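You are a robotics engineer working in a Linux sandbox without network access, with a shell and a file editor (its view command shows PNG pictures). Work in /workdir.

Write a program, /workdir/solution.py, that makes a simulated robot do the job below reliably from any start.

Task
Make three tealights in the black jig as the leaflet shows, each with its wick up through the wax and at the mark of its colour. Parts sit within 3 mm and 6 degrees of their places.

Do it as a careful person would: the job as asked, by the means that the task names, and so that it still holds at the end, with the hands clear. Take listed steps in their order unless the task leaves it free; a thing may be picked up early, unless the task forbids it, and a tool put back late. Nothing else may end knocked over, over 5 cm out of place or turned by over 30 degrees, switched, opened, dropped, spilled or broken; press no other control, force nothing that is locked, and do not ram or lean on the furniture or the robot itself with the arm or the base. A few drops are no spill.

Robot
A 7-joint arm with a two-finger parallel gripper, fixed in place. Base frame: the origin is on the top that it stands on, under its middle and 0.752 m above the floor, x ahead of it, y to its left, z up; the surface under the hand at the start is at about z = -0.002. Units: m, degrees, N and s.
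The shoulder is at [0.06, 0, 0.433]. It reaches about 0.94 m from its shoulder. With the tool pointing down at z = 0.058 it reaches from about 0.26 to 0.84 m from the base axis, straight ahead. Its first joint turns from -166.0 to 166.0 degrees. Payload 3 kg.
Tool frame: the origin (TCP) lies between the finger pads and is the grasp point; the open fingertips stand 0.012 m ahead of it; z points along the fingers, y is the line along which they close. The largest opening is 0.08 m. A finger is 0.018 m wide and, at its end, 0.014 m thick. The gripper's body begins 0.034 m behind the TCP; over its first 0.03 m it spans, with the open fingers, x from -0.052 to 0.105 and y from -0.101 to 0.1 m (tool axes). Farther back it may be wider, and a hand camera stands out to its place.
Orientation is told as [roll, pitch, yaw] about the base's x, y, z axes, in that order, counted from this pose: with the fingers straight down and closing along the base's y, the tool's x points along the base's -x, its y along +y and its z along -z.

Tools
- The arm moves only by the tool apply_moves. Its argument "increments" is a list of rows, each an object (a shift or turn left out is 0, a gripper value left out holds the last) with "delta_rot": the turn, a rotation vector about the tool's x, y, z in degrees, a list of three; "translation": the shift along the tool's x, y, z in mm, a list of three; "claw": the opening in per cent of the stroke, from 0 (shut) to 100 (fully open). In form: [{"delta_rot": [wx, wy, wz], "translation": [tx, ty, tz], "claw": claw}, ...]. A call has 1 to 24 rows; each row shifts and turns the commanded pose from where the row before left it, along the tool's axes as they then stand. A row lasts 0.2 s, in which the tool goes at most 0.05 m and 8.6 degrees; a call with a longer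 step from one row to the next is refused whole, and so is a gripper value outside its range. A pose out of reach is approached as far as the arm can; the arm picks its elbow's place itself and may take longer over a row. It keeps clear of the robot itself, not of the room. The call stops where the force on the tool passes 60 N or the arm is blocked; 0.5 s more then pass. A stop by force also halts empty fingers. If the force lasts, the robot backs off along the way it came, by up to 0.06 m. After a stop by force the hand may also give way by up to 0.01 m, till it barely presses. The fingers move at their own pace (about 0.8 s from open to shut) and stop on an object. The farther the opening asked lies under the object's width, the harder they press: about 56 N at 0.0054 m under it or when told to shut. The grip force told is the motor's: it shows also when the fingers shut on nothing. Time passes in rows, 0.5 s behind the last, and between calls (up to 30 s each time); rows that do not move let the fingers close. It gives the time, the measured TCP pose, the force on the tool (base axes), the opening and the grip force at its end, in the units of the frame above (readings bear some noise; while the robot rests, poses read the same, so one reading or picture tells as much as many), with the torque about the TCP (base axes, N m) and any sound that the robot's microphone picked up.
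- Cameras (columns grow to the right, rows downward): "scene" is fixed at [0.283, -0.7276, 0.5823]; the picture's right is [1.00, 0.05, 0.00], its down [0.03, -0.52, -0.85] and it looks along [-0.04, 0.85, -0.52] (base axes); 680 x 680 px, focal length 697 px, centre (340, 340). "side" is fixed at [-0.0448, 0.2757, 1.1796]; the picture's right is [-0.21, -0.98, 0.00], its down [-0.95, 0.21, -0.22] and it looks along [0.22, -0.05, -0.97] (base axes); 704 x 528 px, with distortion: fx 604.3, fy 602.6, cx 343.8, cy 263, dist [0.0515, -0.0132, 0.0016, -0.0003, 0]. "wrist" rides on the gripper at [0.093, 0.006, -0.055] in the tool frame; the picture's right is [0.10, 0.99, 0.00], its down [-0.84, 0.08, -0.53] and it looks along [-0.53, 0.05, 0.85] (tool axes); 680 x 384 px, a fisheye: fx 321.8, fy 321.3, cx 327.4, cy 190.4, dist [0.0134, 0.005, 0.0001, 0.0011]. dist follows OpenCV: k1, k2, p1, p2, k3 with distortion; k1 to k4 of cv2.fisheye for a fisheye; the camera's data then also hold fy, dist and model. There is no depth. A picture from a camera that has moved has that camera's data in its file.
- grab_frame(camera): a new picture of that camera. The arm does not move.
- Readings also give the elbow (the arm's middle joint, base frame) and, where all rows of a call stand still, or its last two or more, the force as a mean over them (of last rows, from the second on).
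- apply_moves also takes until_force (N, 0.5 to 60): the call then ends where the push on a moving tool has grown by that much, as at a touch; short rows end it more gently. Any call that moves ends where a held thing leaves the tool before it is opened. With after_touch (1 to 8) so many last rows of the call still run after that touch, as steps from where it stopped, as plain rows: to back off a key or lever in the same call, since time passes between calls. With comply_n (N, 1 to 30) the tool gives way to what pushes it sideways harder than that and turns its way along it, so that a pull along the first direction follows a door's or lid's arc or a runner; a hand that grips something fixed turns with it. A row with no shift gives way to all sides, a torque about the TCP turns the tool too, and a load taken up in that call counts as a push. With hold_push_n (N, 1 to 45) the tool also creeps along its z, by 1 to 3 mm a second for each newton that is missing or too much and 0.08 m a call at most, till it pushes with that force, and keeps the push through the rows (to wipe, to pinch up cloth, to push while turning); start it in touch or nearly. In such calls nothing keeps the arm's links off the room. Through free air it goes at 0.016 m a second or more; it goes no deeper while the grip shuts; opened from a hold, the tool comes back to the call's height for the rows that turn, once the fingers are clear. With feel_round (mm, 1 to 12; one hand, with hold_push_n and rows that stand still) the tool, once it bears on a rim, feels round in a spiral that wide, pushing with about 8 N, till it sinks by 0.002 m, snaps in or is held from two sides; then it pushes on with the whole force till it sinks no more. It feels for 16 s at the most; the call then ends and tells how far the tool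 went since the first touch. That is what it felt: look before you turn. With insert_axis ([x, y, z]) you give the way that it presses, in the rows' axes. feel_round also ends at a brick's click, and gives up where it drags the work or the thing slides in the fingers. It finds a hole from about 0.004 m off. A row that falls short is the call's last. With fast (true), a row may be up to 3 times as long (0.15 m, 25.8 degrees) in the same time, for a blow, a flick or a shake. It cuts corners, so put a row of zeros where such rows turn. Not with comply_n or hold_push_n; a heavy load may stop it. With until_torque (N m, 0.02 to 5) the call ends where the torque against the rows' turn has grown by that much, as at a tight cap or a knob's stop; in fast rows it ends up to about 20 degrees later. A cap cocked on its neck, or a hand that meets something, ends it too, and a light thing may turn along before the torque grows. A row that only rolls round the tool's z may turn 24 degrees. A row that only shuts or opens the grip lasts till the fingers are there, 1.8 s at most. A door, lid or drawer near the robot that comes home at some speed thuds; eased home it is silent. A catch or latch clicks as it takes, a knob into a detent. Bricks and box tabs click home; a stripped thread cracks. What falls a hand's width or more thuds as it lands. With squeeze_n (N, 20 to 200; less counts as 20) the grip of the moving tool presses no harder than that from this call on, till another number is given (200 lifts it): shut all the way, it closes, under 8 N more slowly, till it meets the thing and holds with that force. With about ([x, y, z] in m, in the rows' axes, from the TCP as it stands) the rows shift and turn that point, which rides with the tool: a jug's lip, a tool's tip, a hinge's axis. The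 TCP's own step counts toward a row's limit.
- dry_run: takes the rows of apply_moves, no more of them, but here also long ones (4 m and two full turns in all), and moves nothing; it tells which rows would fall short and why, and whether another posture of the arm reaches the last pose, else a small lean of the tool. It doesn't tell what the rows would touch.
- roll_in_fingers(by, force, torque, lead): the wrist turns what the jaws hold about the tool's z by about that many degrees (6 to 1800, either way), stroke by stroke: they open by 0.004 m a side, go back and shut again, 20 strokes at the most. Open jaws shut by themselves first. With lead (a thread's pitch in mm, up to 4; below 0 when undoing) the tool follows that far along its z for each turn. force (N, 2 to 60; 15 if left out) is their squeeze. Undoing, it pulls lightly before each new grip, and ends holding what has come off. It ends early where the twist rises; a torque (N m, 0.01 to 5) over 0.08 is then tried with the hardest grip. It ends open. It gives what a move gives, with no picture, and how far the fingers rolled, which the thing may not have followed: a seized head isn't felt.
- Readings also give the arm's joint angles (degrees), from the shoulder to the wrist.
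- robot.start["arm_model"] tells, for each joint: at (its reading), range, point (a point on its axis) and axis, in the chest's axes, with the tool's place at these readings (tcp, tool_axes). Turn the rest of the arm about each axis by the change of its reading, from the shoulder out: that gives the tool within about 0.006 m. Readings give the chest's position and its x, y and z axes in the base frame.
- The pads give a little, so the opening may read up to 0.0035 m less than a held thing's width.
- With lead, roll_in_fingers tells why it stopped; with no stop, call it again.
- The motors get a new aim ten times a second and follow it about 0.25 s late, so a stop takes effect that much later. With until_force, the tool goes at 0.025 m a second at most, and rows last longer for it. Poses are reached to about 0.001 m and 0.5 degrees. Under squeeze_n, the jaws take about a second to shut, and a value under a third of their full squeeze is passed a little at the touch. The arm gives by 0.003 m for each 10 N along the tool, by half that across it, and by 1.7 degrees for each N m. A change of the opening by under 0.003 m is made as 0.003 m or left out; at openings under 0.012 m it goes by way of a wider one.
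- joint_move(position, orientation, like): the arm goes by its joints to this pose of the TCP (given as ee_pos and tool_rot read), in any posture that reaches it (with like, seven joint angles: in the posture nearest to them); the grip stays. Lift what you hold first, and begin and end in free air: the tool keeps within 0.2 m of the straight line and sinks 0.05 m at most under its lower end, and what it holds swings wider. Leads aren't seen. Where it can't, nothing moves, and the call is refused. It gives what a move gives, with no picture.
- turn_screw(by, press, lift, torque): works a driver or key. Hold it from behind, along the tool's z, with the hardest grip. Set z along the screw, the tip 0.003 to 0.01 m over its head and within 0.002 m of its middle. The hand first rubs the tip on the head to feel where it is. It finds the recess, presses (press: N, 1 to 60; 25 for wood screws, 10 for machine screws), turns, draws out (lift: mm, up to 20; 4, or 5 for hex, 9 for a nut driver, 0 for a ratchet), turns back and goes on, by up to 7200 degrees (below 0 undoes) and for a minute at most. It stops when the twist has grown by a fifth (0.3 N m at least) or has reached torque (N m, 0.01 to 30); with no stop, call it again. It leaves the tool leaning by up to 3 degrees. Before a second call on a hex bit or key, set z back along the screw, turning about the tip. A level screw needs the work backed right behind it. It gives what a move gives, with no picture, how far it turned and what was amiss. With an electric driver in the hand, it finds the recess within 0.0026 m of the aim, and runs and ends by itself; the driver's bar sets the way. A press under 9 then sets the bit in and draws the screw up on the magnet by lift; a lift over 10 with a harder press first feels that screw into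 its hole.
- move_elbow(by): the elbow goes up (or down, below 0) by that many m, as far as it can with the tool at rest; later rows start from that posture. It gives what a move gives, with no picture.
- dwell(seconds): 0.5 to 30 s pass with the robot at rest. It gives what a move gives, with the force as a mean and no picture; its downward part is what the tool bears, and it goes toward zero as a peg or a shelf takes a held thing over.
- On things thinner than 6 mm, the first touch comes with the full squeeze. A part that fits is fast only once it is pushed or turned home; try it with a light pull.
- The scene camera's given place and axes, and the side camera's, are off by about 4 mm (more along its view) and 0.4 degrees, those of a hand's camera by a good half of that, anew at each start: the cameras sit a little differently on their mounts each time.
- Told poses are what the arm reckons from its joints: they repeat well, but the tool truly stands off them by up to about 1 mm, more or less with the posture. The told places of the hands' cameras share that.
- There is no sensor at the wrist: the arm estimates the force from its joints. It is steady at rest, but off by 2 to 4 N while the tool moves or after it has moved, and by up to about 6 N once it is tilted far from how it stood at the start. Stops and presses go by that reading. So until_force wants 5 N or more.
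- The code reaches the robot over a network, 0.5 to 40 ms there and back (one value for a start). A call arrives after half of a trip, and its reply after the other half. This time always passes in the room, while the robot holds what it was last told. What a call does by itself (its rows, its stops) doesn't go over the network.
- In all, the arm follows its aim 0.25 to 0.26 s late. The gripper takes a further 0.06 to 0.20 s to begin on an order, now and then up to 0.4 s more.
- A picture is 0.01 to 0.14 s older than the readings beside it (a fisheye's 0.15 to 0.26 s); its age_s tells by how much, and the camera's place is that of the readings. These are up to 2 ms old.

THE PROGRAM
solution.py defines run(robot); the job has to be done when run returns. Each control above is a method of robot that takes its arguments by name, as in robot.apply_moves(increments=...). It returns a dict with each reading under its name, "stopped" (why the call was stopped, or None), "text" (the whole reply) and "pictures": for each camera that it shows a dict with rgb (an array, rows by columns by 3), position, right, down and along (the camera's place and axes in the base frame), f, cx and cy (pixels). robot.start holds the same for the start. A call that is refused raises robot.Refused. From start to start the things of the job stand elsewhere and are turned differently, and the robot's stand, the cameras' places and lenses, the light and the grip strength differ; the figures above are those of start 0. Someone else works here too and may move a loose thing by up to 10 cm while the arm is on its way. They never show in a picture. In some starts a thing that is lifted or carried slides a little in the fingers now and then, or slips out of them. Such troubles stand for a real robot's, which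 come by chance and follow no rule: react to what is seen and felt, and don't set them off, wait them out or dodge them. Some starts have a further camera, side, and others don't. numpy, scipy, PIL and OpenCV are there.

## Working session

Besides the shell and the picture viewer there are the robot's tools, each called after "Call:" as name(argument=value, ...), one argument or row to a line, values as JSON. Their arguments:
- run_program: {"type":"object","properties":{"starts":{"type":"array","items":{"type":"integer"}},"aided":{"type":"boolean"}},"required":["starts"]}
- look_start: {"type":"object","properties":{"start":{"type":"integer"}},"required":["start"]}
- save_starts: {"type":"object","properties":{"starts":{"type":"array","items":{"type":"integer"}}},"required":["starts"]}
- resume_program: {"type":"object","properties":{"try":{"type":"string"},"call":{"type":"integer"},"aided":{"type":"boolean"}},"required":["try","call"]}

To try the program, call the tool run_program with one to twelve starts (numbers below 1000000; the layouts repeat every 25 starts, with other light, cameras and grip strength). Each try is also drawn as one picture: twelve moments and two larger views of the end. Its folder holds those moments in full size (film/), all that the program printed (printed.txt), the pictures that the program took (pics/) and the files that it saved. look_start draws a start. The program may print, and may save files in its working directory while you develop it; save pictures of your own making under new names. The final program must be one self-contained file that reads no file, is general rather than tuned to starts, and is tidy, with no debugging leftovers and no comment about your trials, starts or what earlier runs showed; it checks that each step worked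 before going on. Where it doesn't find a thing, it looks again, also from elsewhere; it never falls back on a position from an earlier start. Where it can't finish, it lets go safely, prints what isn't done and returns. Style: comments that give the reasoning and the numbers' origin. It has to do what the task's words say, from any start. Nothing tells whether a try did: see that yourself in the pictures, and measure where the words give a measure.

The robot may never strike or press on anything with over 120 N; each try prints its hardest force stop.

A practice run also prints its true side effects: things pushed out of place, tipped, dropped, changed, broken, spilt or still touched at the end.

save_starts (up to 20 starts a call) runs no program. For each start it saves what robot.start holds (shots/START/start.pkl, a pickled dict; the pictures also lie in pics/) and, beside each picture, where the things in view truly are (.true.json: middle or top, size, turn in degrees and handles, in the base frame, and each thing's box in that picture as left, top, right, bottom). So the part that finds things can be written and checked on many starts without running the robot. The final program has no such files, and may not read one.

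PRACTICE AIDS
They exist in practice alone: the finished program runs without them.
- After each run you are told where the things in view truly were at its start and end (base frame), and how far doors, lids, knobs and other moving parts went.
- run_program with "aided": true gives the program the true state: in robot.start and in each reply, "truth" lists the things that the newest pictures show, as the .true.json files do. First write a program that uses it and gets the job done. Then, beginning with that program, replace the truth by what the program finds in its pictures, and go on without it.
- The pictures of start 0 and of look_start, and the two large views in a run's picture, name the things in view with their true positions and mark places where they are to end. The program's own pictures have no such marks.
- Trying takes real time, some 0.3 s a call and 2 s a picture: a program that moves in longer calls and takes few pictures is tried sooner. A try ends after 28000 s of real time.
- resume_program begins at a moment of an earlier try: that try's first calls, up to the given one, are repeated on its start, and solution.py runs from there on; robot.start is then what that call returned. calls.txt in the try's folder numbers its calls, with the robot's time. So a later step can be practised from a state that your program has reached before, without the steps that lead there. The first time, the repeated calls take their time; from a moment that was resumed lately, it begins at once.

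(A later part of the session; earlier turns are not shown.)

```bash
cd /workdir && cat src/30_find.py
```

```text
# ---------------------------------------------------------------------------------
# Finding the jig and the parts
# ---------------------------------------------------------------------------------

def level_grid(centre, reach, cell):
    """A level square of points, as an image whose rows go along x and columns along y."""
    steps = np.arange(-round(reach / cell), round(reach / cell) + 1) * cell
    return centre + lattice(steps, steps, [0.0]).reshape(len(steps), len(steps), 3)


def best_views(views, point, count, room=25 * MM):
    """The nearest views that show a point with its surroundings, from different sides."""
    around = point + room * heading(np.arange(6) * np.pi / 3)
    chosen = []
    for view in sorted(views, key=lambda v: np.linalg.norm(v.place - point)):
        sight = unit(view.place - point)
        if view.shows(around).all() and all(
                sight @ unit(other.place - point) < np.cos(8 * DEG) for other in chosen):
            chosen.append(view)
    return chosen[:count]


def guess_jigs(view):
    """The jig, both ways round, wherever a view shows three bright marks in a row on black."""
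    cell = 1.5 * MM
    grid = level_grid(np.array([*view.place[:2], JIG_SIZE[2]]), 0.45, cell)
    pixels = view.project(grid)
    bright = cv2.GaussianBlur(sample(view.rgb, pixels).max(2).astype(np.float32), (0, 0), 0.7)
    ground = cv2.morphologyEx(bright, cv2.MORPH_OPEN, np.ones((17, 17)))  # wider than a mark
    peak = cv2.dilate(bright, np.ones((5, 5)))
    blobs = (bright > 1.3 * ground + 5) & (2 * bright > ground + peak) & view.shows(grid, pixels)
    blobs = cv2.morphologyEx(blobs.astype(np.uint8), cv2.MORPH_OPEN, np.ones((5, 5)))
    _, _, stats, middles = cv2.connectedComponentsWithStats(blobs)
    sizes = stats[:, cv2.CC_STAT_AREA] * cell ** 2 / MARK_SIZE.prod()
    marks = [grid[0, 0] + [row * cell, column * cell, 0]
             for column, row in middles[(sizes > 0.5) & (sizes < 1.6)]]
    for a, b in combinations(marks, 2):
        scale, middle = np.linalg.norm(b - a) / (2 * PITCH), (a + b) / 2
        if 0.8 < scale < 1.2 and min(np.linalg.norm(mark - middle) for mark in marks) < 5 * MM:
            for yaw in np.arctan2(*(b - a)[1::-1]) + np.array([0, np.pi]):
                yield Jig(middle - scale * MARK_Y * heading(yaw + np.pi / 2), yaw, scale)


def find_jig(views):
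    """The jig, or None. The leaflet's drawings of it fail, as they don't lie level in all views."""
    guesses = []
    for view in views:
        for jig in guess_jigs(view):
            if sum(np.abs(other.marks - jig.marks).max() < 0.02 for other in guesses) < 2:
                guesses.append(jig)
    fitted = [fit(jig, seen, [0.01, 0.01, 0.01, 0.1, 0.05], (7, 5, 3, 2, 1.5))
              for jig in guesses if len(seen := best_views(views, jig.centre, 4, 50 * MM)) >= 2]
    return max((jig for jig in fitted if jig.match > 0.3), key=lambda jig: jig.match, default=None)


def calibrate(jig, views):
    """Fit the jig and the camera's correction together: to the marks' middles, then to all edges."""
    mount, sightings = views[0].mount, []
    spread = np.array([0.02, 0.02, 0.01, 0.1, 0.05] + [2.5 * MM, 2.5 * MM, 4 * MM] + [0.25 * DEG] * 3)
    for view in views:
        sightings += [(view, view.project(guess.marks)) for guess in guess_jigs(view)
                      if np.abs(guess.marks - jig.marks).max() < 0.04]

    def misses(x):
        mount.correct((x * spread)[5:])
        marks = jig.varied(x * spread).marks
        return np.concatenate([x] + [(view.project(marks) - pixels).ravel() for view, pixels in sightings])

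    change = least_squares(misses, np.zeros(len(spread)), loss="soft_l1").x * spread
    mount.correct(change[5:])
    return fit(jig.varied(change), views, spread[:5], (6, 4, 3, 2, 1.5), spread[5:])


def median_colour(views, points):
    colours = [colour for view in views for colour in view.colours(points)]
    return np.median(colours, 0) if colours else np.zeros(3)


def read_marks(jig, views):
    """The colour name of each pocket, and each colour's chroma in this light ("" is grey)."""
    def tint(x):
        spots = lattice(np.linspace(-8, 8, 5), np.linspace(-4, 4, 3)) * MM + [x, MARK_Y]
        seen = best_views(views, jig.point(x, MARK_Y), 6)
        return chroma(median_colour(seen, np.array([jig.point(*spot) for spot in spots])))

    tints = [tint(x) for x in (-PITCH, 0, PITCH)]
    redness = np.argsort(np.argsort([t[0] for t in tints]))
    names = [COLOURS[rank] for rank in redness]
    return names, {**dict(zip(names, tints)), "": (tint(-PITCH / 2) + tint(PITCH / 2)) / 2}


def edge_field(view, grid):
    """The edges that a view shows on a grid of points.

    Gives their clarity (0 to 1), their doubled direction as a complex number of that
    size, and where the view shows the grid at all.
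    """
    pixels = view.project(grid)
    middle = grid[grid.shape[0] // 2, grid.shape[1] // 2]
    density = (np.linalg.norm(grid[0, 1] - grid[0, 0]) * view.focal[0]
               / np.linalg.norm(middle - view.place))  # pixels to a cell
    image = sample(cv2.GaussianBlur(view.smooth, (0, 0), 0.45 * density), pixels)
    down, right = (cv2.Scharr(image, -1, *order) / 32 for order in ((0, 1), (1, 0)))
    direction = np.sum((down + 1j * right) ** 2, -1)
    power = np.sum(down ** 2 + right ** 2, -1)
    shown = cv2.erode(view.shows(grid, pixels).astype(np.uint8), np.ones((3, 3)))
    gain = shown / (power + (2 + 0.03 * image[..., 0]) ** 2)
    return power * gain, direction * gain, shown


def likely_spots(views, centre, reach):
    """Places where edges of all directions crowd together, as at a small thing; best first."""
    cell = 1.5 * MM
    grid = level_grid(centre, reach, cell)
    total, weights = np.zeros((2,) + grid.shape[:2], np.float32)
    for view in views:
        # Beyond 60 degrees from straight down, a view is too flat to be of use.
        span = 1.75 * (view.place[2] - centre[2])
        low, high = (np.clip((view.place[:2] + side - grid[0, 0, :2]) / cell, 0, len(grid)).astype(int)
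                     for side in (-span, span))
        if min(high - low) < 20:
            continue
        window = slice(low[0], high[0]), slice(low[1], high[1])
        clarity, direction, shown = edge_field(view, grid[window])
        blur = [cv2.GaussianBlur(a, (0, 0), 8 * MM / cell)
                for a in (np.abs(direction) * clarity, direction.real * clarity, direction.imag * clarity)]
        weight = (cv2.erode(shown, np.ones((15, 15)))
                  / np.sum((grid[window] - view.place) ** 2, -1) ** 3)
        total[window] += weight * (blur[0] - np.hypot(blur[1], blur[2]))
        weights[window] += weight
    crowding = cv2.GaussianBlur(total / (weights + 1e-6), (0, 0), 3 * MM / cell)
    peaks = (crowding == cv2.dilate(crowding, np.ones((17, 17)))) & (crowding > 0.025)
    return grid[peaks][np.argsort(-crowding[peaks])]


def resting_axes(kind):
    """Ways a part may lie: upright, propped on a board's edge, on its side, or upside down."""
    tilts = ((0, 1), (25, 12), (80, 32), (99, 32), (115, 32)) if kind == "wick" else (
        (0, 1), (30, 10), (60, 12), (90, 16), (150, 8), (180, 1))
    return [np.cos(tilt * DEG) * UP + np.sin(tilt * DEG) * way
            for tilt, count in tilts for way in heading(np.arange(count) * 2 * np.pi / count)]


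def guess_parts(views, spot, floors, scale):
    """For each kind of part, the poses near a spot whose outlines meet the most edges."""
    size = 75
    steps = np.arange(-size, size + 1) * MM
    shifts = lattice(*[np.arange(-28, 29, 2) * MM] * 2, np.array(floors) - floors[0])
    patches = []
    for view in views:
        # A patch square to the line of sight, 1 mm to a cell: there a small shift of the
        # part only shifts its outline, so one outline serves for all shifts.
        axes = frame_on(unit(view.place - spot))
        grid = spot + (lattice(steps, steps) @ axes[:, :2].T).reshape(len(steps), -1, 3)
        direction = ndimage.gaussian_filter(edge_field(view, grid)[1], 1.0)
        moves = np.round(shifts @ axes[:, :2] / MM).astype(int) @ [len(steps), 1]
        moves, which = np.unique(moves, return_inverse=True)
        patches.append((view.place, axes, direction.ravel(), moves, which))

    guesses = []
    for kind in RADIUS:
        scored = []
        for axis in resting_axes(kind):
            part = Part(kind, spot, axis, scale)
            part.centre = spot + (floors[0] - part.hull()[:, 2].min()) * UP
            score, length = np.zeros(len(shifts)), 0.0
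            for eye, axes, direction, moves, which in patches:
                outline = part.outline(eye)
                outline = outline[outline[:, 7] > 0]
                local, distance = (outline[:, :3] - spot) @ axes, np.linalg.norm(eye - spot)
                cells = local[:, :2] * distance / (distance - local[:, 2:]) / MM + size
                cells = np.round(cells).astype(int) @ [len(steps), 1]
                runs = outline[:, 3:6] @ axes[:, :2] @ [1, 1j] / MM
                wanted = -outline[:, 7] * np.conj(runs) ** 2 / (np.abs(runs) + 1e-9)
                found = direction.take(moves[:, None] + cells, mode="clip")
                score += (found @ wanted.astype(np.complex64)).real[which]
                length += np.abs(wanted).sum()
            part.centre = part.centre + shifts[score.argmax()]
            scored.append((score.max() / length, part))
        others = sorted(scored[1:], key=lambda entry: -entry[0])[:3]
        guesses += [part for score, part in scored[:1] + others if score > 0.17]
    return guesses


def runs_on(wick, views):
    """Whether a supposed wick goes on beyond its tip, as a printed line or a board's edge does."""
    beyond = line(wick.top + 3 * MM * wick.axis, wick.top + 15 * MM * wick.axis, 6, half=wick.width / 2)
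    found = length = 0.0
    for view in views:
        pixels, normals, halves, weights = view.trace(beyond)
        found += weights @ view.edges_near(pixels, normals, halves, 2)[1]
        length += weights.sum()
    return found > 0.4 * length


def open_at_top(cup, views):
    """Whether a cup's axis points to its open end, by the end that a view shows best.

    The base mirrors its surroundings evenly, to 3 % of its brightness; the inside varies by over 10 %.
    """
    view = max(views, key=lambda view: abs(unit(view.place - cup.centre) @ cup.axis))
    faces_top = (view.place - cup.centre) @ cup.axis > 0
    grid = lattice(*[np.linspace(-1, 1, 13)] * 2)
    grid = grid[np.linalg.norm(grid, axis=1) < 1]
    spots = (cup.top if faces_top else cup.foot) + 0.8 * cup.radius * grid @ frame_on(cup.axis)[:, :2].T
    brightness = np.log(sample(view.rgb, view.project(spots)[None])[0].mean(1) + 8)
    uneven = np.std(brightness - grid @ np.linalg.lstsq(grid, brightness - brightness.mean(), rcond=None)[0])
    return faces_top == (uneven > 0.06)


def right_way_round(part, views):
    """A drum's silhouette is alike both ways round, so this goes by its faces."""
    if part.kind == "wick" or part.kind == "cup" and open_at_top(part, views):
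        return part
    flipped = fit(replace(part, axis=-part.axis), views, [MM] * 3 + [0] * 3)
    # Wax has a small hole on top and a wide one underneath; in doubt, it is the right way up.
    return flipped if part.kind == "cup" else max(
        part, flipped, key=lambda wax: wax.evidence + 3 * MM * wax.axis[2])


def refit_held(part, view):
    """A held part as one picture shows it. It may have slid or swung between the pads."""
    x, y, z = view.tool.T
    swing = np.cross(y, part.axis)
    steady = fit(part, [view], block_diag(np.eye(3) * MM, 1.5 * DEG * swing))
    slid = [fit(part.varied(np.concatenate([(across * x + along * z) * MM, angle * DEG * swing])), [view],
                block_diag([3 * MM * x, MM * y, 3 * MM * z], 5 * DEG * swing), (9, 6, 4, 2.5, 1.5))
            for across, along, angle in lattice([-5, 0, 5], [-1, 3, 7], [-12, 0, 12])]
    # A slide has to fit clearly better, the more so the farther it is.
    return max([steady, *slid], key=lambda fitted: max(fitted.evidence, 0) * (
        1 - 0.2 * (fitted is not steady) - 0.02 * np.linalg.norm(fitted.centre - part.centre) / MM))


def fit_in_seat(seat, views):
    """A part in its pocket, where it may sit to one side or have stuck on its way down."""
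    spread = [1.5 * MM] * 3 + [2 * DEG] * 3
    shifts = np.vstack([lattice([0], [0], [0, 5, 10]), lattice([-2, 2], [-2, 2], [0])]) * MM
    fits = [fit(replace(seat, centre=seat.centre + shift), views, spread) for shift in shifts]
    # The cup's rim passes for the edge of wax that sits 2 mm higher. So one fit searches
    # only close to the seat, and the farther ones have to fit better.
    return max([fit(seat, views, spread, (2, 1.5)), *fits], key=lambda fitted: max(fitted.evidence, 0) * (
        1 - 0.04 * min(np.linalg.norm(fitted.centre - seat.centre) / MM, 3)))
```

```bash
cd /workdir && cat src/70_job.py; cat my/devtail.py
```

```text
# ---------------------------------------------------------------------------------
# The job
# ---------------------------------------------------------------------------------

class Job:
    TRIES = 12  # for each part; standing one up takes one or two

    def __init__(self, robot):
        self.arm, self.scene = Arm(robot), Scene()
        self.planner = Planner(self.arm, self.scene)
        self.last_seen = self.arm.tcp  # where a search for a lost part begins
        self.unchecked = {}            # pockets to look into, and how many parts they may hold
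        self.searches = Counter()      # of the whole table, in vain, by kind and colour
        self.misses = []               # places where a part was seen but couldn't be gripped
        self.taken_from = None         # the pose over the place where the held part was
        self.slid = False              # whether that part has moved in the fingers

    # Looking

    def in_hand(self, view):
        """The held part, if any, where it is in a view."""
        held = self.planner.held
        return [held.carried(view.tool, view.tcp)] if held else []

    def look_round(self, target, distance, count, varied=False):
        """Views of a point from several sides; from farther off if there is no room near it."""
        if not self.planner.held and self.arm.gap > 3 * MM:
            self.arm.shut()  # open fingers hide much
        views = []
        for factor in (1, 1.35, 1.8):
            for pose in self.planner.viewpoints(target, factor * distance, count - len(views), varied):
                if self.travel(pose):
                    view = self.arm.look()
                    views.append(view.without(self.in_hand(view)))
            if len(views) >= min(count, 3):
                break
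        return views

    def sweep(self):
        """Look outward and downward all round, high over the clutter and close to the base."""
        step, first, last = 22 * DEG, -6, 4  # the pole stands beyond the last step
        here = int(np.clip(round(bearing(self.arm.tcp) / step), first, last))
        stops = ([(k, 0.25, 42 * DEG) for k in range(here, last + 1)]
                 + [(k, 0.22, 4 * DEG) for k in range(last, first - 1, -1)]
                 + [(k, 0.25, 42 * DEG) for k in range(first, here + 1)])
        views = []
        for k, radius, outward in stops:
            pose = self.planner.lookout(k * step, radius, outward)
            if pose and self.arm.swing(pose.tcp, pose.axes, pose.joints):
                views.append(self.arm.look())
        return views

    def sweep_outskirts(self):
        """Look down on the far side of the table: shiny things there show from close by only."""
        views = []
        for direction in np.arange(-132, 125, 8) * DEG:
            pose = self.planner.lookout(direction, 0.52, 22 * DEG, 0.39)
            if (pose and self.planner.hand_clearance(pose.tcp[None], pose.axes[None], 0).min() > 20 * MM
                    and self.travel(pose)):
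                views.append(self.arm.look())
        return views

    def survey(self):
        """Find the jig, calibrate the camera on it, map the room and find the parts roughly."""
        scene = self.scene
        self.arm.shut()
        for _ in range(4):  # anew if the jig wasn't seen, or was moved between the pictures
            self.arm.mount.correct(np.zeros(6))
            if not (jig := find_jig(wide := self.sweep())):
                continue
            scene.note_jig(jig, wide)
            scene.map_room(wide)
            # Turning the hand tells the camera's errors from the jig's; two distances give the scale.
            close = (self.look_round(jig.centre, 0.27, 4, varied=True)
                     + self.look_round(jig.centre, 0.15, 6, varied=True))
            if len(close) >= 5 and (jig := calibrate(jig, close)).match > 0.72:
                break
            log("bad jig", jig.match)
            self.stand_clear()
        else:
            raise Trouble("the jig wasn't found")
        log("jig", jig.centre * 1e3, jig.scale, jig.match, self.arm.mount.error * 1e3, len(close))
        scene.note_jig(jig, close)
        wide += self.sweep_outskirts()
        scene.map_room(wide)
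        for tile in level_grid(SHOULDER, 0.6, 0.6).reshape(-1, 3):  # all at once takes too much memory
            scene.update(wide + close, tile, 0.32)

    def follow_jig(self, views):
        """Measure the jig again, and look for it from higher up if it has been moved."""
        scene = self.scene
        for distance in (0.25, 0.35, None):
            if len(views) >= 2:
                clear = [view.without(sum(scene.seated, [])) for view in views]
                jig = fit(scene.jig, clear, [3 * MM, 3 * MM, MM, 0.05, 0], (7, 5, 3, 2, 1.5))
                if jig.match > 0.55:
                    return scene.move_jig(jig)
            if distance:
                views = self.look_round(scene.jig.centre, distance, 3)
                if jig := find_jig(views):
                    scene.move_jig(Jig(np.array([*jig.centre[:2], scene.jig.centre[2]]),
                                       jig.yaw, scene.jig.scale))
        raise Trouble("the jig is lost")

    def locate(self, seat):
        """A loose part for a seat, freshly measured from close by. Searches the table if need be."""
        scene, room = self.scene, self.scene.room
        places = level_grid(np.array([*self.last_seen[:2], room.table]), 1.6, 0.18).reshape(-1, 3)
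        places = places[room.may_hold_part(places) & (np.linalg.norm(places - SHOULDER, axis=1) < 0.9)
                        & (self.searches[seat.kind, seat.colour] < 2)]
        places = sorted(places, key=lambda place: np.linalg.norm(place - self.last_seen))
        tried = list(self.misses)

        def promise(part):
            """Its belief, halved by each vain try at its place; 0 if it isn't worth a look."""
            belief = scene.belief(part) / 2 ** sum(np.linalg.norm(part.centre - p) < 30 * MM for p in tried)
            return belief * (part.suits(seat) and belief > scene.LIKELY)

        while (rough := max(filter(promise, scene.loose), key=promise, default=None)) or places:
            if not rough:
                place = places.pop(0)
                scene.update(self.look_round(place, 0.28, 3), place, 0.2)
                continue
            tried.append(rough.centre)
            for part in scene.update(self.look_round(rough.centre, 0.18, 3), rough.centre, 0.14):
                if (part.suits(seat) and scene.belief(part) > scene.SURE
                        and np.linalg.norm(part.centre - rough.centre) < 40 * MM):
                    return part
            if scene.belief(rough) > scene.SURE:  # it has been moved or has rolled away
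                scene.update(self.look_round(rough.centre, 0.3, 4), rough.centre, 0.25)
        self.searches[seat.kind, seat.colour] += 1
        self.misses.clear()
        raise Trouble(f"no {seat.kind} was found that can be gripped")

    def measure_held(self, view):
        """Note where the part is in the fingers now."""
        before = self.in_hand(view)[0]
        now = refit_held(before, view)
        self.planner.held = now.carried(view.tool.T, -view.tool.T @ view.tcp)
        self.slid |= np.linalg.norm(now.foot - before.foot) > 3 * MM
        log_held(view, before, now)
        log_true_held(self, "")

    # Handling

    def travel(self, goal):
        """Swing to a pose, by another way if the robot refuses one. Tells whether it got there."""
        def swing(stop):
            arrived = self.arm.swing(*stop)
            self.feel_grip()
            return arrived

        for skip in range(4):
            if (stops := self.planner.route(goal, 3 * skip)) and all(map(swing, stops)):
                return True
        self.planner.refused.append(goal)
        return False

    def stand_clear(self):
        self.travel(self.planner.lookout(bearing(self.scene.jig.centre), 0.3, 20 * DEG))

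    def holds(self, held):
        """Whether the opening fits a part. The pads give by up to 4 mm, and by 1 to 2 mm on a wick."""
        width = span(held)
        return max(width - 4 * MM, (width - 2 * MM) / 2) < self.arm.gap < width + 2 * MM

    def feel_grip(self):
        """Make sure that the fingers still hold what they should."""
        held = self.planner.held
        if held and not self.holds(held):
            self.planner.held = None
            self.last_seen = np.array([*self.arm.tcp[:2], self.scene.room.table + 20 * MM])
            self.scene.expect(replace(held, centre=self.last_seen, axis=UP))
            raise Trouble(f"the {held.kind} slipped out of the fingers")

    def pick(self, part, seat):
        arm, scene = self.arm, self.scene
        self.last_seen = part.centre
        self.misses.append(part.centre)  # till it is gripped
        over = self.planner.grip(part, seat, scene.free_spots(part.kind))
        log_pose("grip", part, over)
        if not self.travel(over):
            raise Trouble(f"the {part.kind} can't be reached")
        arm.open(over.gap)
        seen = fit(part, [arm.look()], [1.5 * MM, 1.5 * MM, 0.5 * MM, 0, 0, 0], (8, 5, 3, 2, 1.5))
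        log_part("pre", seen)
        if seen.match < 0.3 or np.linalg.norm(seen.centre - part.centre) > 4 * MM:
            raise Trouble(f"the {part.kind} has been moved")
        goal = over.tcp - HOVER * UP + seen.centre - part.centre
        if arm.slide(goal + (GRIP_DEPTH[part.kind] + 3 * MM) * UP):
            arm.slide(goal, 1.5 * MM)
        if np.linalg.norm(arm.tcp - goal) > 3 * MM:
            arm.rise(HOVER)
            raise Trouble(f"the fingers met something on their way to the {part.kind}")
        arm.shut()
        log("gap", arm.gap * 1e3, part.width * 1e3, (arm.tcp - goal) * 1e3)
        self.planner.held, self.taken_from, self.slid = in_fingers(seen, arm.tcp, arm.axes), over, False
        if not self.holds(self.planner.held):
            self.let_go()
            raise Trouble(f"the fingers missed the {part.kind}")
        scene.loose = [other for other in scene.loose if other is not part]
        self.misses.pop()
        arm.rise(HOVER)
        self.feel_grip()
        self.measure_held(arm.look())

    def let_go(self):
        arm, width = self.arm, span(self.planner.held)
        self.planner.held, self.last_seen = None, arm.tcp
        if not arm.open(width + SPARE):
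            arm.open(arm.gap - 4 * MM)  # they spread against something, and mustn't lift it
        arm.rise(HOVER)

    def sight_seat(self, slot, view):
        """The held part and its seat as the same picture has them, so that its errors cancel."""
        scene, part = self.scene, self.in_hand(view)[0]
        view = view.without([part])
        jig = scene.jig_in(view)
        log("sight jig", (jig.centre - scene.jig.centre) * 1e3, round(jig.match, 2))
        if jig.match < 0.45:
            self.follow_jig([])
            raise Trouble("the jig has been moved")
        seat = scene.seat(part.kind, slot, jig)
        if part.kind != "cup":
            expected = scene.seat("cup", slot, jig)
            cup = fit(expected, [view], [0.5 * MM, 0.5 * MM, 0, 0, 0, 0], (4, 2.5, 1.5))
            log("sight cup", (cup.centre - expected.centre) * 1e3, round(cup.match, 2))
            seat.centre += cup.centre - expected.centre
        return part, seat

    def line_up(self, slot):
        """Bring the held part upright over its pocket. Gives it and its seat, or None."""
        planner = self.planner
        for _ in range(3):
            over = planner.insertion(planner.held, self.scene.seat(planner.held.kind, slot))
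            log_pose("insert", None, over)
            if not over or not self.travel(over):
                return None
            self.measure_held(view := self.arm.look())
            if self.slid and planner.held.kind == "wick":
                return None  # it is too slender for one picture to tell how far off it is now
            part, seat = self.sight_seat(slot, view)
            if part.tilt < 2 * DEG and np.linalg.norm((part.foot - seat.foot)[:2]) < 6 * MM:
                return part, seat
        return None

    def insert(self, slot):
        """Lower the held part into its pocket. Tells whether it was let go there."""
        arm = self.arm
        # One picture is least sure along its line of sight, so after a touch the aim varies that way.
        for lead in (0, 1.3 * MM, -1.3 * MM):
            if not (aim := self.line_up(slot)):
                break
            (part, seat), top = aim, arm.tcp[2]
            # The first thing to pass is the wick's tip, the cup's rim or the pocket's edge.
            mouth = seat.mouth[0][2] - seat.foot[2]
            entry = max([mouth] + [other.top[2] - seat.foot[2] for other in self.scene.seated[slot]])
            arm.slide(arm.tcp + seat.foot - part.foot + (entry + 9 * MM) * UP)
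            part, seat = self.sight_seat(slot, arm.look())
            log_true_held(self, "low")
            seated = arm.tcp + seat.foot - part.foot + lead * unit(arm.axes[:, 0] * [1, 1, 0])
            release = self.planner.release_height(self.planner.held, seat)
            for height in (entry + 5 * MM, entry + 2 * MM, mouth + MM, release):
                arrived = arm.slide(seated + height * UP, 1.5 * MM)
                log("down", round(height * 1e3, 1), (arm.tcp - seated - height * UP) * 1e3, arrived)
                if not arrived:
                    break
            self.feel_grip()
            # From inside the opening it settles by itself, a cup even from the pocket's chamfer.
            if arm.tcp[2] < seated[2] + mouth - (1 if part.kind == "cup" else 4) * MM:
                log_look(self, "before release", part.kind, slot)
                self.let_go()
                return True
            arm.rise(top - arm.tcp[2])
            self.feel_grip()
            self.measure_held(arm.look())
        return False

    def set_down(self):
        """Stand the held part on a free spot, or else put it back."""
        arm, held = self.arm, self.planner.held
        for over in (self.planner.setting_down(held, self.scene.free_spots(held.kind)), self.taken_from):
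            log_pose("stage", None, over)
            if over and self.travel(over):
                break
        else:
            raise Trouble(f"there is no room to set the {held.kind} down")
        arm.slide(over.tcp - (HOVER - 8 * MM) * UP)
        arm.slide(over.tcp - (HOVER + MM) * UP, MM)
        part = held.carried(arm.axes, arm.tcp)
        self.let_go()
        self.scene.expect(part)

    def check(self, slot):
        """Look into a pocket till it is known what sits there, and take out what sits wrong."""
        scene = self.scene
        while slot in self.unchecked:
            before = scene.jig.centre
            views = self.look_round(scene.jig.pocket(slot), 0.16, 3)
            self.follow_jig(views)
            if len(views) < 2 or np.linalg.norm(scene.jig.centre - before) > 10 * MM:
                raise Trouble("the pocket wasn't in view")
            wrong = scene.read_pocket(slot, self.unchecked[slot], views)
            if not wrong:
                del self.unchecked[slot]
            elif self.planner.held:
                self.set_down()
            else:
                self.pick(wrong, scene.seat(wrong.kind, slot))
                self.unchecked[slot] = KINDS.index(wrong.kind)

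    def advance(self, slot):
        """One try at getting the next part into a pocket."""
        scene, planner = self.scene, self.planner
        count = len(scene.seated[slot])
        seat = scene.seat(KINDS[count], slot)
        if planner.held and not planner.held.suits(seat):
            self.set_down()
        if not planner.held:
            self.pick(self.locate(seat), seat)
        self.unchecked[slot] = count + 1
        if not self.insert(slot):
            self.set_down()  # for a better grip

    def work(self):
        """Fill the pockets evenly, which is the leaflet's order, and look them over at the end."""
        self.survey()
        tries, looked_over = Counter(), False
        while True:
            counts = [len(stack) for stack in self.scene.seated]
            todo = [slot for slot, count in enumerate(counts) if tries[slot, count] < self.TRIES
                    and (count < len(KINDS) or slot in self.unchecked)]
            if not todo:
                if looked_over:
                    return
                self.unchecked, looked_over = dict(enumerate(counts)), True
                continue
            slot = min(todo, key=lambda slot: (slot not in self.unchecked, counts[slot]))
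            tries[slot, counts[slot]] += 1
            try:
                if slot not in self.unchecked:
                    log("== advance", KINDS[counts[slot]], slot)
                    looked_over = False
                    self.advance(slot)
                self.check(slot)
            except Trouble as trouble:
                log("TROUBLE", trouble)
                print(f"Pocket {slot + 1}: {trouble}.")

    def withdraw(self):
        """Put down what is still held, and take the open hand well away from the work."""
        if self.planner.held:
            self.set_down()
        if self.scene.jig:
            self.stand_clear()
        self.arm.open(STROKE)

    def report(self):
        scene = self.scene
        missing = [f"the {kind} of the {colour} tealight"
                   for colour, stack in zip(scene.colours, scene.seated) for kind in KINDS[len(stack):]]
        print("Not done: " + ", ".join(missing) + "." if missing else "All three tealights are made.")


def run(robot):
    job = Job(robot)
    for step in (job.work, job.withdraw):
        try:
            step()
        except (Trouble, robot.Refused) as trouble:
            print(f"Stopped: {trouble}.")
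    job.report()

import time as _time, traceback as _tb, pickle as _pk
_f=open('log.txt','w')
np.set_printoptions(linewidth=200,suppress=True,precision=1)
_S=dict(truth=[],calls=0,clock=0,force=None)
def log(*a): print(f"[{_S['calls']} p{len(_gaps)-1}]",*a,file=_f,flush=True)
_gaps=[];_truths=[];_rec=[]
_NAME={'cup':'candle cup','wick':'waxed wick','wax':'wax blank','jig':'wicking jig'}
def _true(kind,c):
    T=[t for t in _S['truth'] if t['name'].endswith(_NAME[kind])]
    if not T: return ''
    t=min(T,key=lambda t:np.linalg.norm(t['centre']-c))
    return f"ERR {(c-t['centre'])*1e3} true tilt {t['tilt']}"
def log_part(tag,p):
    log(tag,p.colour,p.kind,p.centre*1e3,f"tilt {p.tilt/DEG:.1f} m{p.match:.2f} ev{p.evidence*1e3:.0f}",_true(p.kind,p.centre))
    _rec.append((tag,len(_gaps)-1,dict(p.__dict__)))
def log_held(view,before,now):
    _rec.append(('heldbefore',len(_gaps)-1,dict(before.__dict__)))
    log_part(f"held moved {view.tool.T@(now.centre-before.centre)*1e3} {np.degrees(view.tool.T@np.cross(before.axis,now.axis))[1]:.1f}",now)
def log_pose(tag,p,pose):
    if p: log_part(tag,p)
    if pose: log(tag,'pose',pose.tcp*1e3,Rotation.from_matrix(pose.axes@TOOL_DOWN).as_euler('ZYX',degrees=True),np.degrees(pose.joints).round(),f'cost {pose.cost:.2f}')
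def _near(kind,c): return min([t for t in _S['truth'] if t['name'].endswith(_NAME[kind])],key=lambda t:np.linalg.norm(t['centre']-c),default=None)
def log_true_held(job,tag):
    t=_near(job.planner.held.kind,job.arm.tcp)
    if t: log('   inhand',tag,job.planner.held.kind,job.arm.axes.T@(t['centre']-job.arm.tcp)*1e3,'tt',t['tilt'],'clock',_S['clock'])
def log_look(job,tag,kind,slot):
    if _S['truth']: job.arm.look(); log_true_held(job,'release')
_look=Arm.look
def _l(self):
    v=_look(self); v.number=len(_gaps); _gaps.append(self.gap); _truths.append(_S['truth']); return v
Arm.look=_l
_update=Scene.update
def _u(self,views,centre,reach):
    k=_update(self,views,centre,reach)
    log('update',centre*1e3,reach,[v.number for v in views][-3:])
    for p in k[:14]: log_part(f'    b{self.belief(p)*1e3:.0f}',p)
    return k
Scene.update=_u
class _Spy:
    def __init__(s,r): s._r=r; s.start=r.start; s.Refused=r.Refused
    def __getattr__(s,n):
        def call(**k):
            try: r=getattr(s._r,n)(**k)
            except s.Refused as e: log('REFUSED',n,e,k if n=='joint_move' else ''); raise
            _S['calls']+=1; _S['clock']=r.get('clock',_S['clock'])
            if _S['calls']>1600: raise RuntimeError('dev abort calls')
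            if n=='grab_frame': _S['truth']=r.get('truth',[])
            if r.get('stopped'): log('STOPPED',n,r['stopped'],r.get('contact_force'))
            for key in r:
                if 'sound' in key or 'hear' in key: log('SOUND',key,r[key])
            return r
        return call
_adv=Job.advance; _tries={}
def _a(self,slot):
    k=slot,len(self.scene.seated[slot]); _tries[k]=_tries.get(k,0)+1
    if _tries[k]>10: raise RuntimeError('dev abort')
    return _adv(self,slot)
Job.advance=_a
_init=Job.__init__
def _i(self,robot): _init(self,robot); _S['job']=self
Job.__init__=_i
_run=run
def run(robot):
    t=_time.process_time()
    try: _run(_Spy(robot))
    except Exception: log(_tb.format_exc()); print('CRASH',_tb.format_exc()[-200:])
    log('cpu',_time.process_time()-t)
    d=dict(robot.start); d['pictures']={'wrist':{k:v for k,v in d['pictures']['wrist'].items() if k!='rgb'}}
    sc=_S['job'].scene
    _pk.dump(dict(gaps=_gaps,start=d,truths=_truths,rec=_rec,error=_S['job'].arm.mount.error,jig=sc.jig and sc.jig.__dict__,colours=sc.colours,tints=sc.tints,
        room={k:v for k,v in sc.room.__dict__.items() if k!='field'}),open('info.pkl','wb'))
FLIP=0
if FLIP:
    _loc=Job.locate; _fl=Counter()
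    def _lo(self,seat):
        p=_loc(self,seat)
        if seat.kind=='wax' and _fl[seat.colour]<2:
            _fl[seat.colour]+=1; log_part('FLIP',p); p.axis=-p.axis
        return p
    Job.locate=_lo
MESS=0
if MESS:
    _rng=np.random.default_rng(); _pk0=Job.pick; _done=Counter()
    _ga=Planner.grips_across; _force=[None,0]
    def _g(self,part,skew=0.):
        f=_force[0]
        if part.standing or f is None or (f=='S' and abs(skew)>(30 if part.kind=='wick' else 10)*DEG): yield from _ga(self,part,skew)
    Planner.grips_across=_g
    def _pick(self,part,seat):
        key=(part.kind,tuple(np.round(seat.centre[:2]*20)))
        _force[0]=None
        if not part.standing and _done[key]<9:
            _done[key]=9; _force[0]='ES'[_force[1]%2]; _force[1]+=1; log('FORCE',_force[0])
        _pk0(self,part,seat)
        _done[key]+=1
        if _done[key]>(3 if part.kind=='wick' else 1): return
        if _rng.random()>MESS*(2 if part.kind=='wick' else .7): return
        arm=self.arm; d=_rng.normal(0,10,2)
        lean=Rotation.from_matrix(arm.axes@TOOL_DOWN).as_euler('ZYX',degrees=True)[1]
        arm.rise(.03)
        for a in (70,60,50,40,30,0):
            a=max(0,a-max(lean,0)); ax=arm.axes@turn(np.array([0,a*DEG,0])); q=self.planner.pose(arm.tcp,ax,arm.joints)
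            if q and self.planner.hand_clearance(arm.tcp[None],ax[None],.06).min()>.02 and self.planner.forearm_clearance(q.joints[None])[0]>.02: break
        log('MESS',part.kind,a,d)
        rows=[{'delta_rot':[0,a/10,0]}]*10+[{'translation':[0,d[1],0],'claw':100*(arm.gap+.012)/STROKE}]*3
        arm.note(arm.robot.apply_moves(increments=rows)); arm.open(part.width+.015); arm.shut()
        arm.note(arm.robot.apply_moves(increments=[{'delta_rot':[0,-a/10,0]}]*10)); self.feel_grip()
    Job.pick=_pick
```

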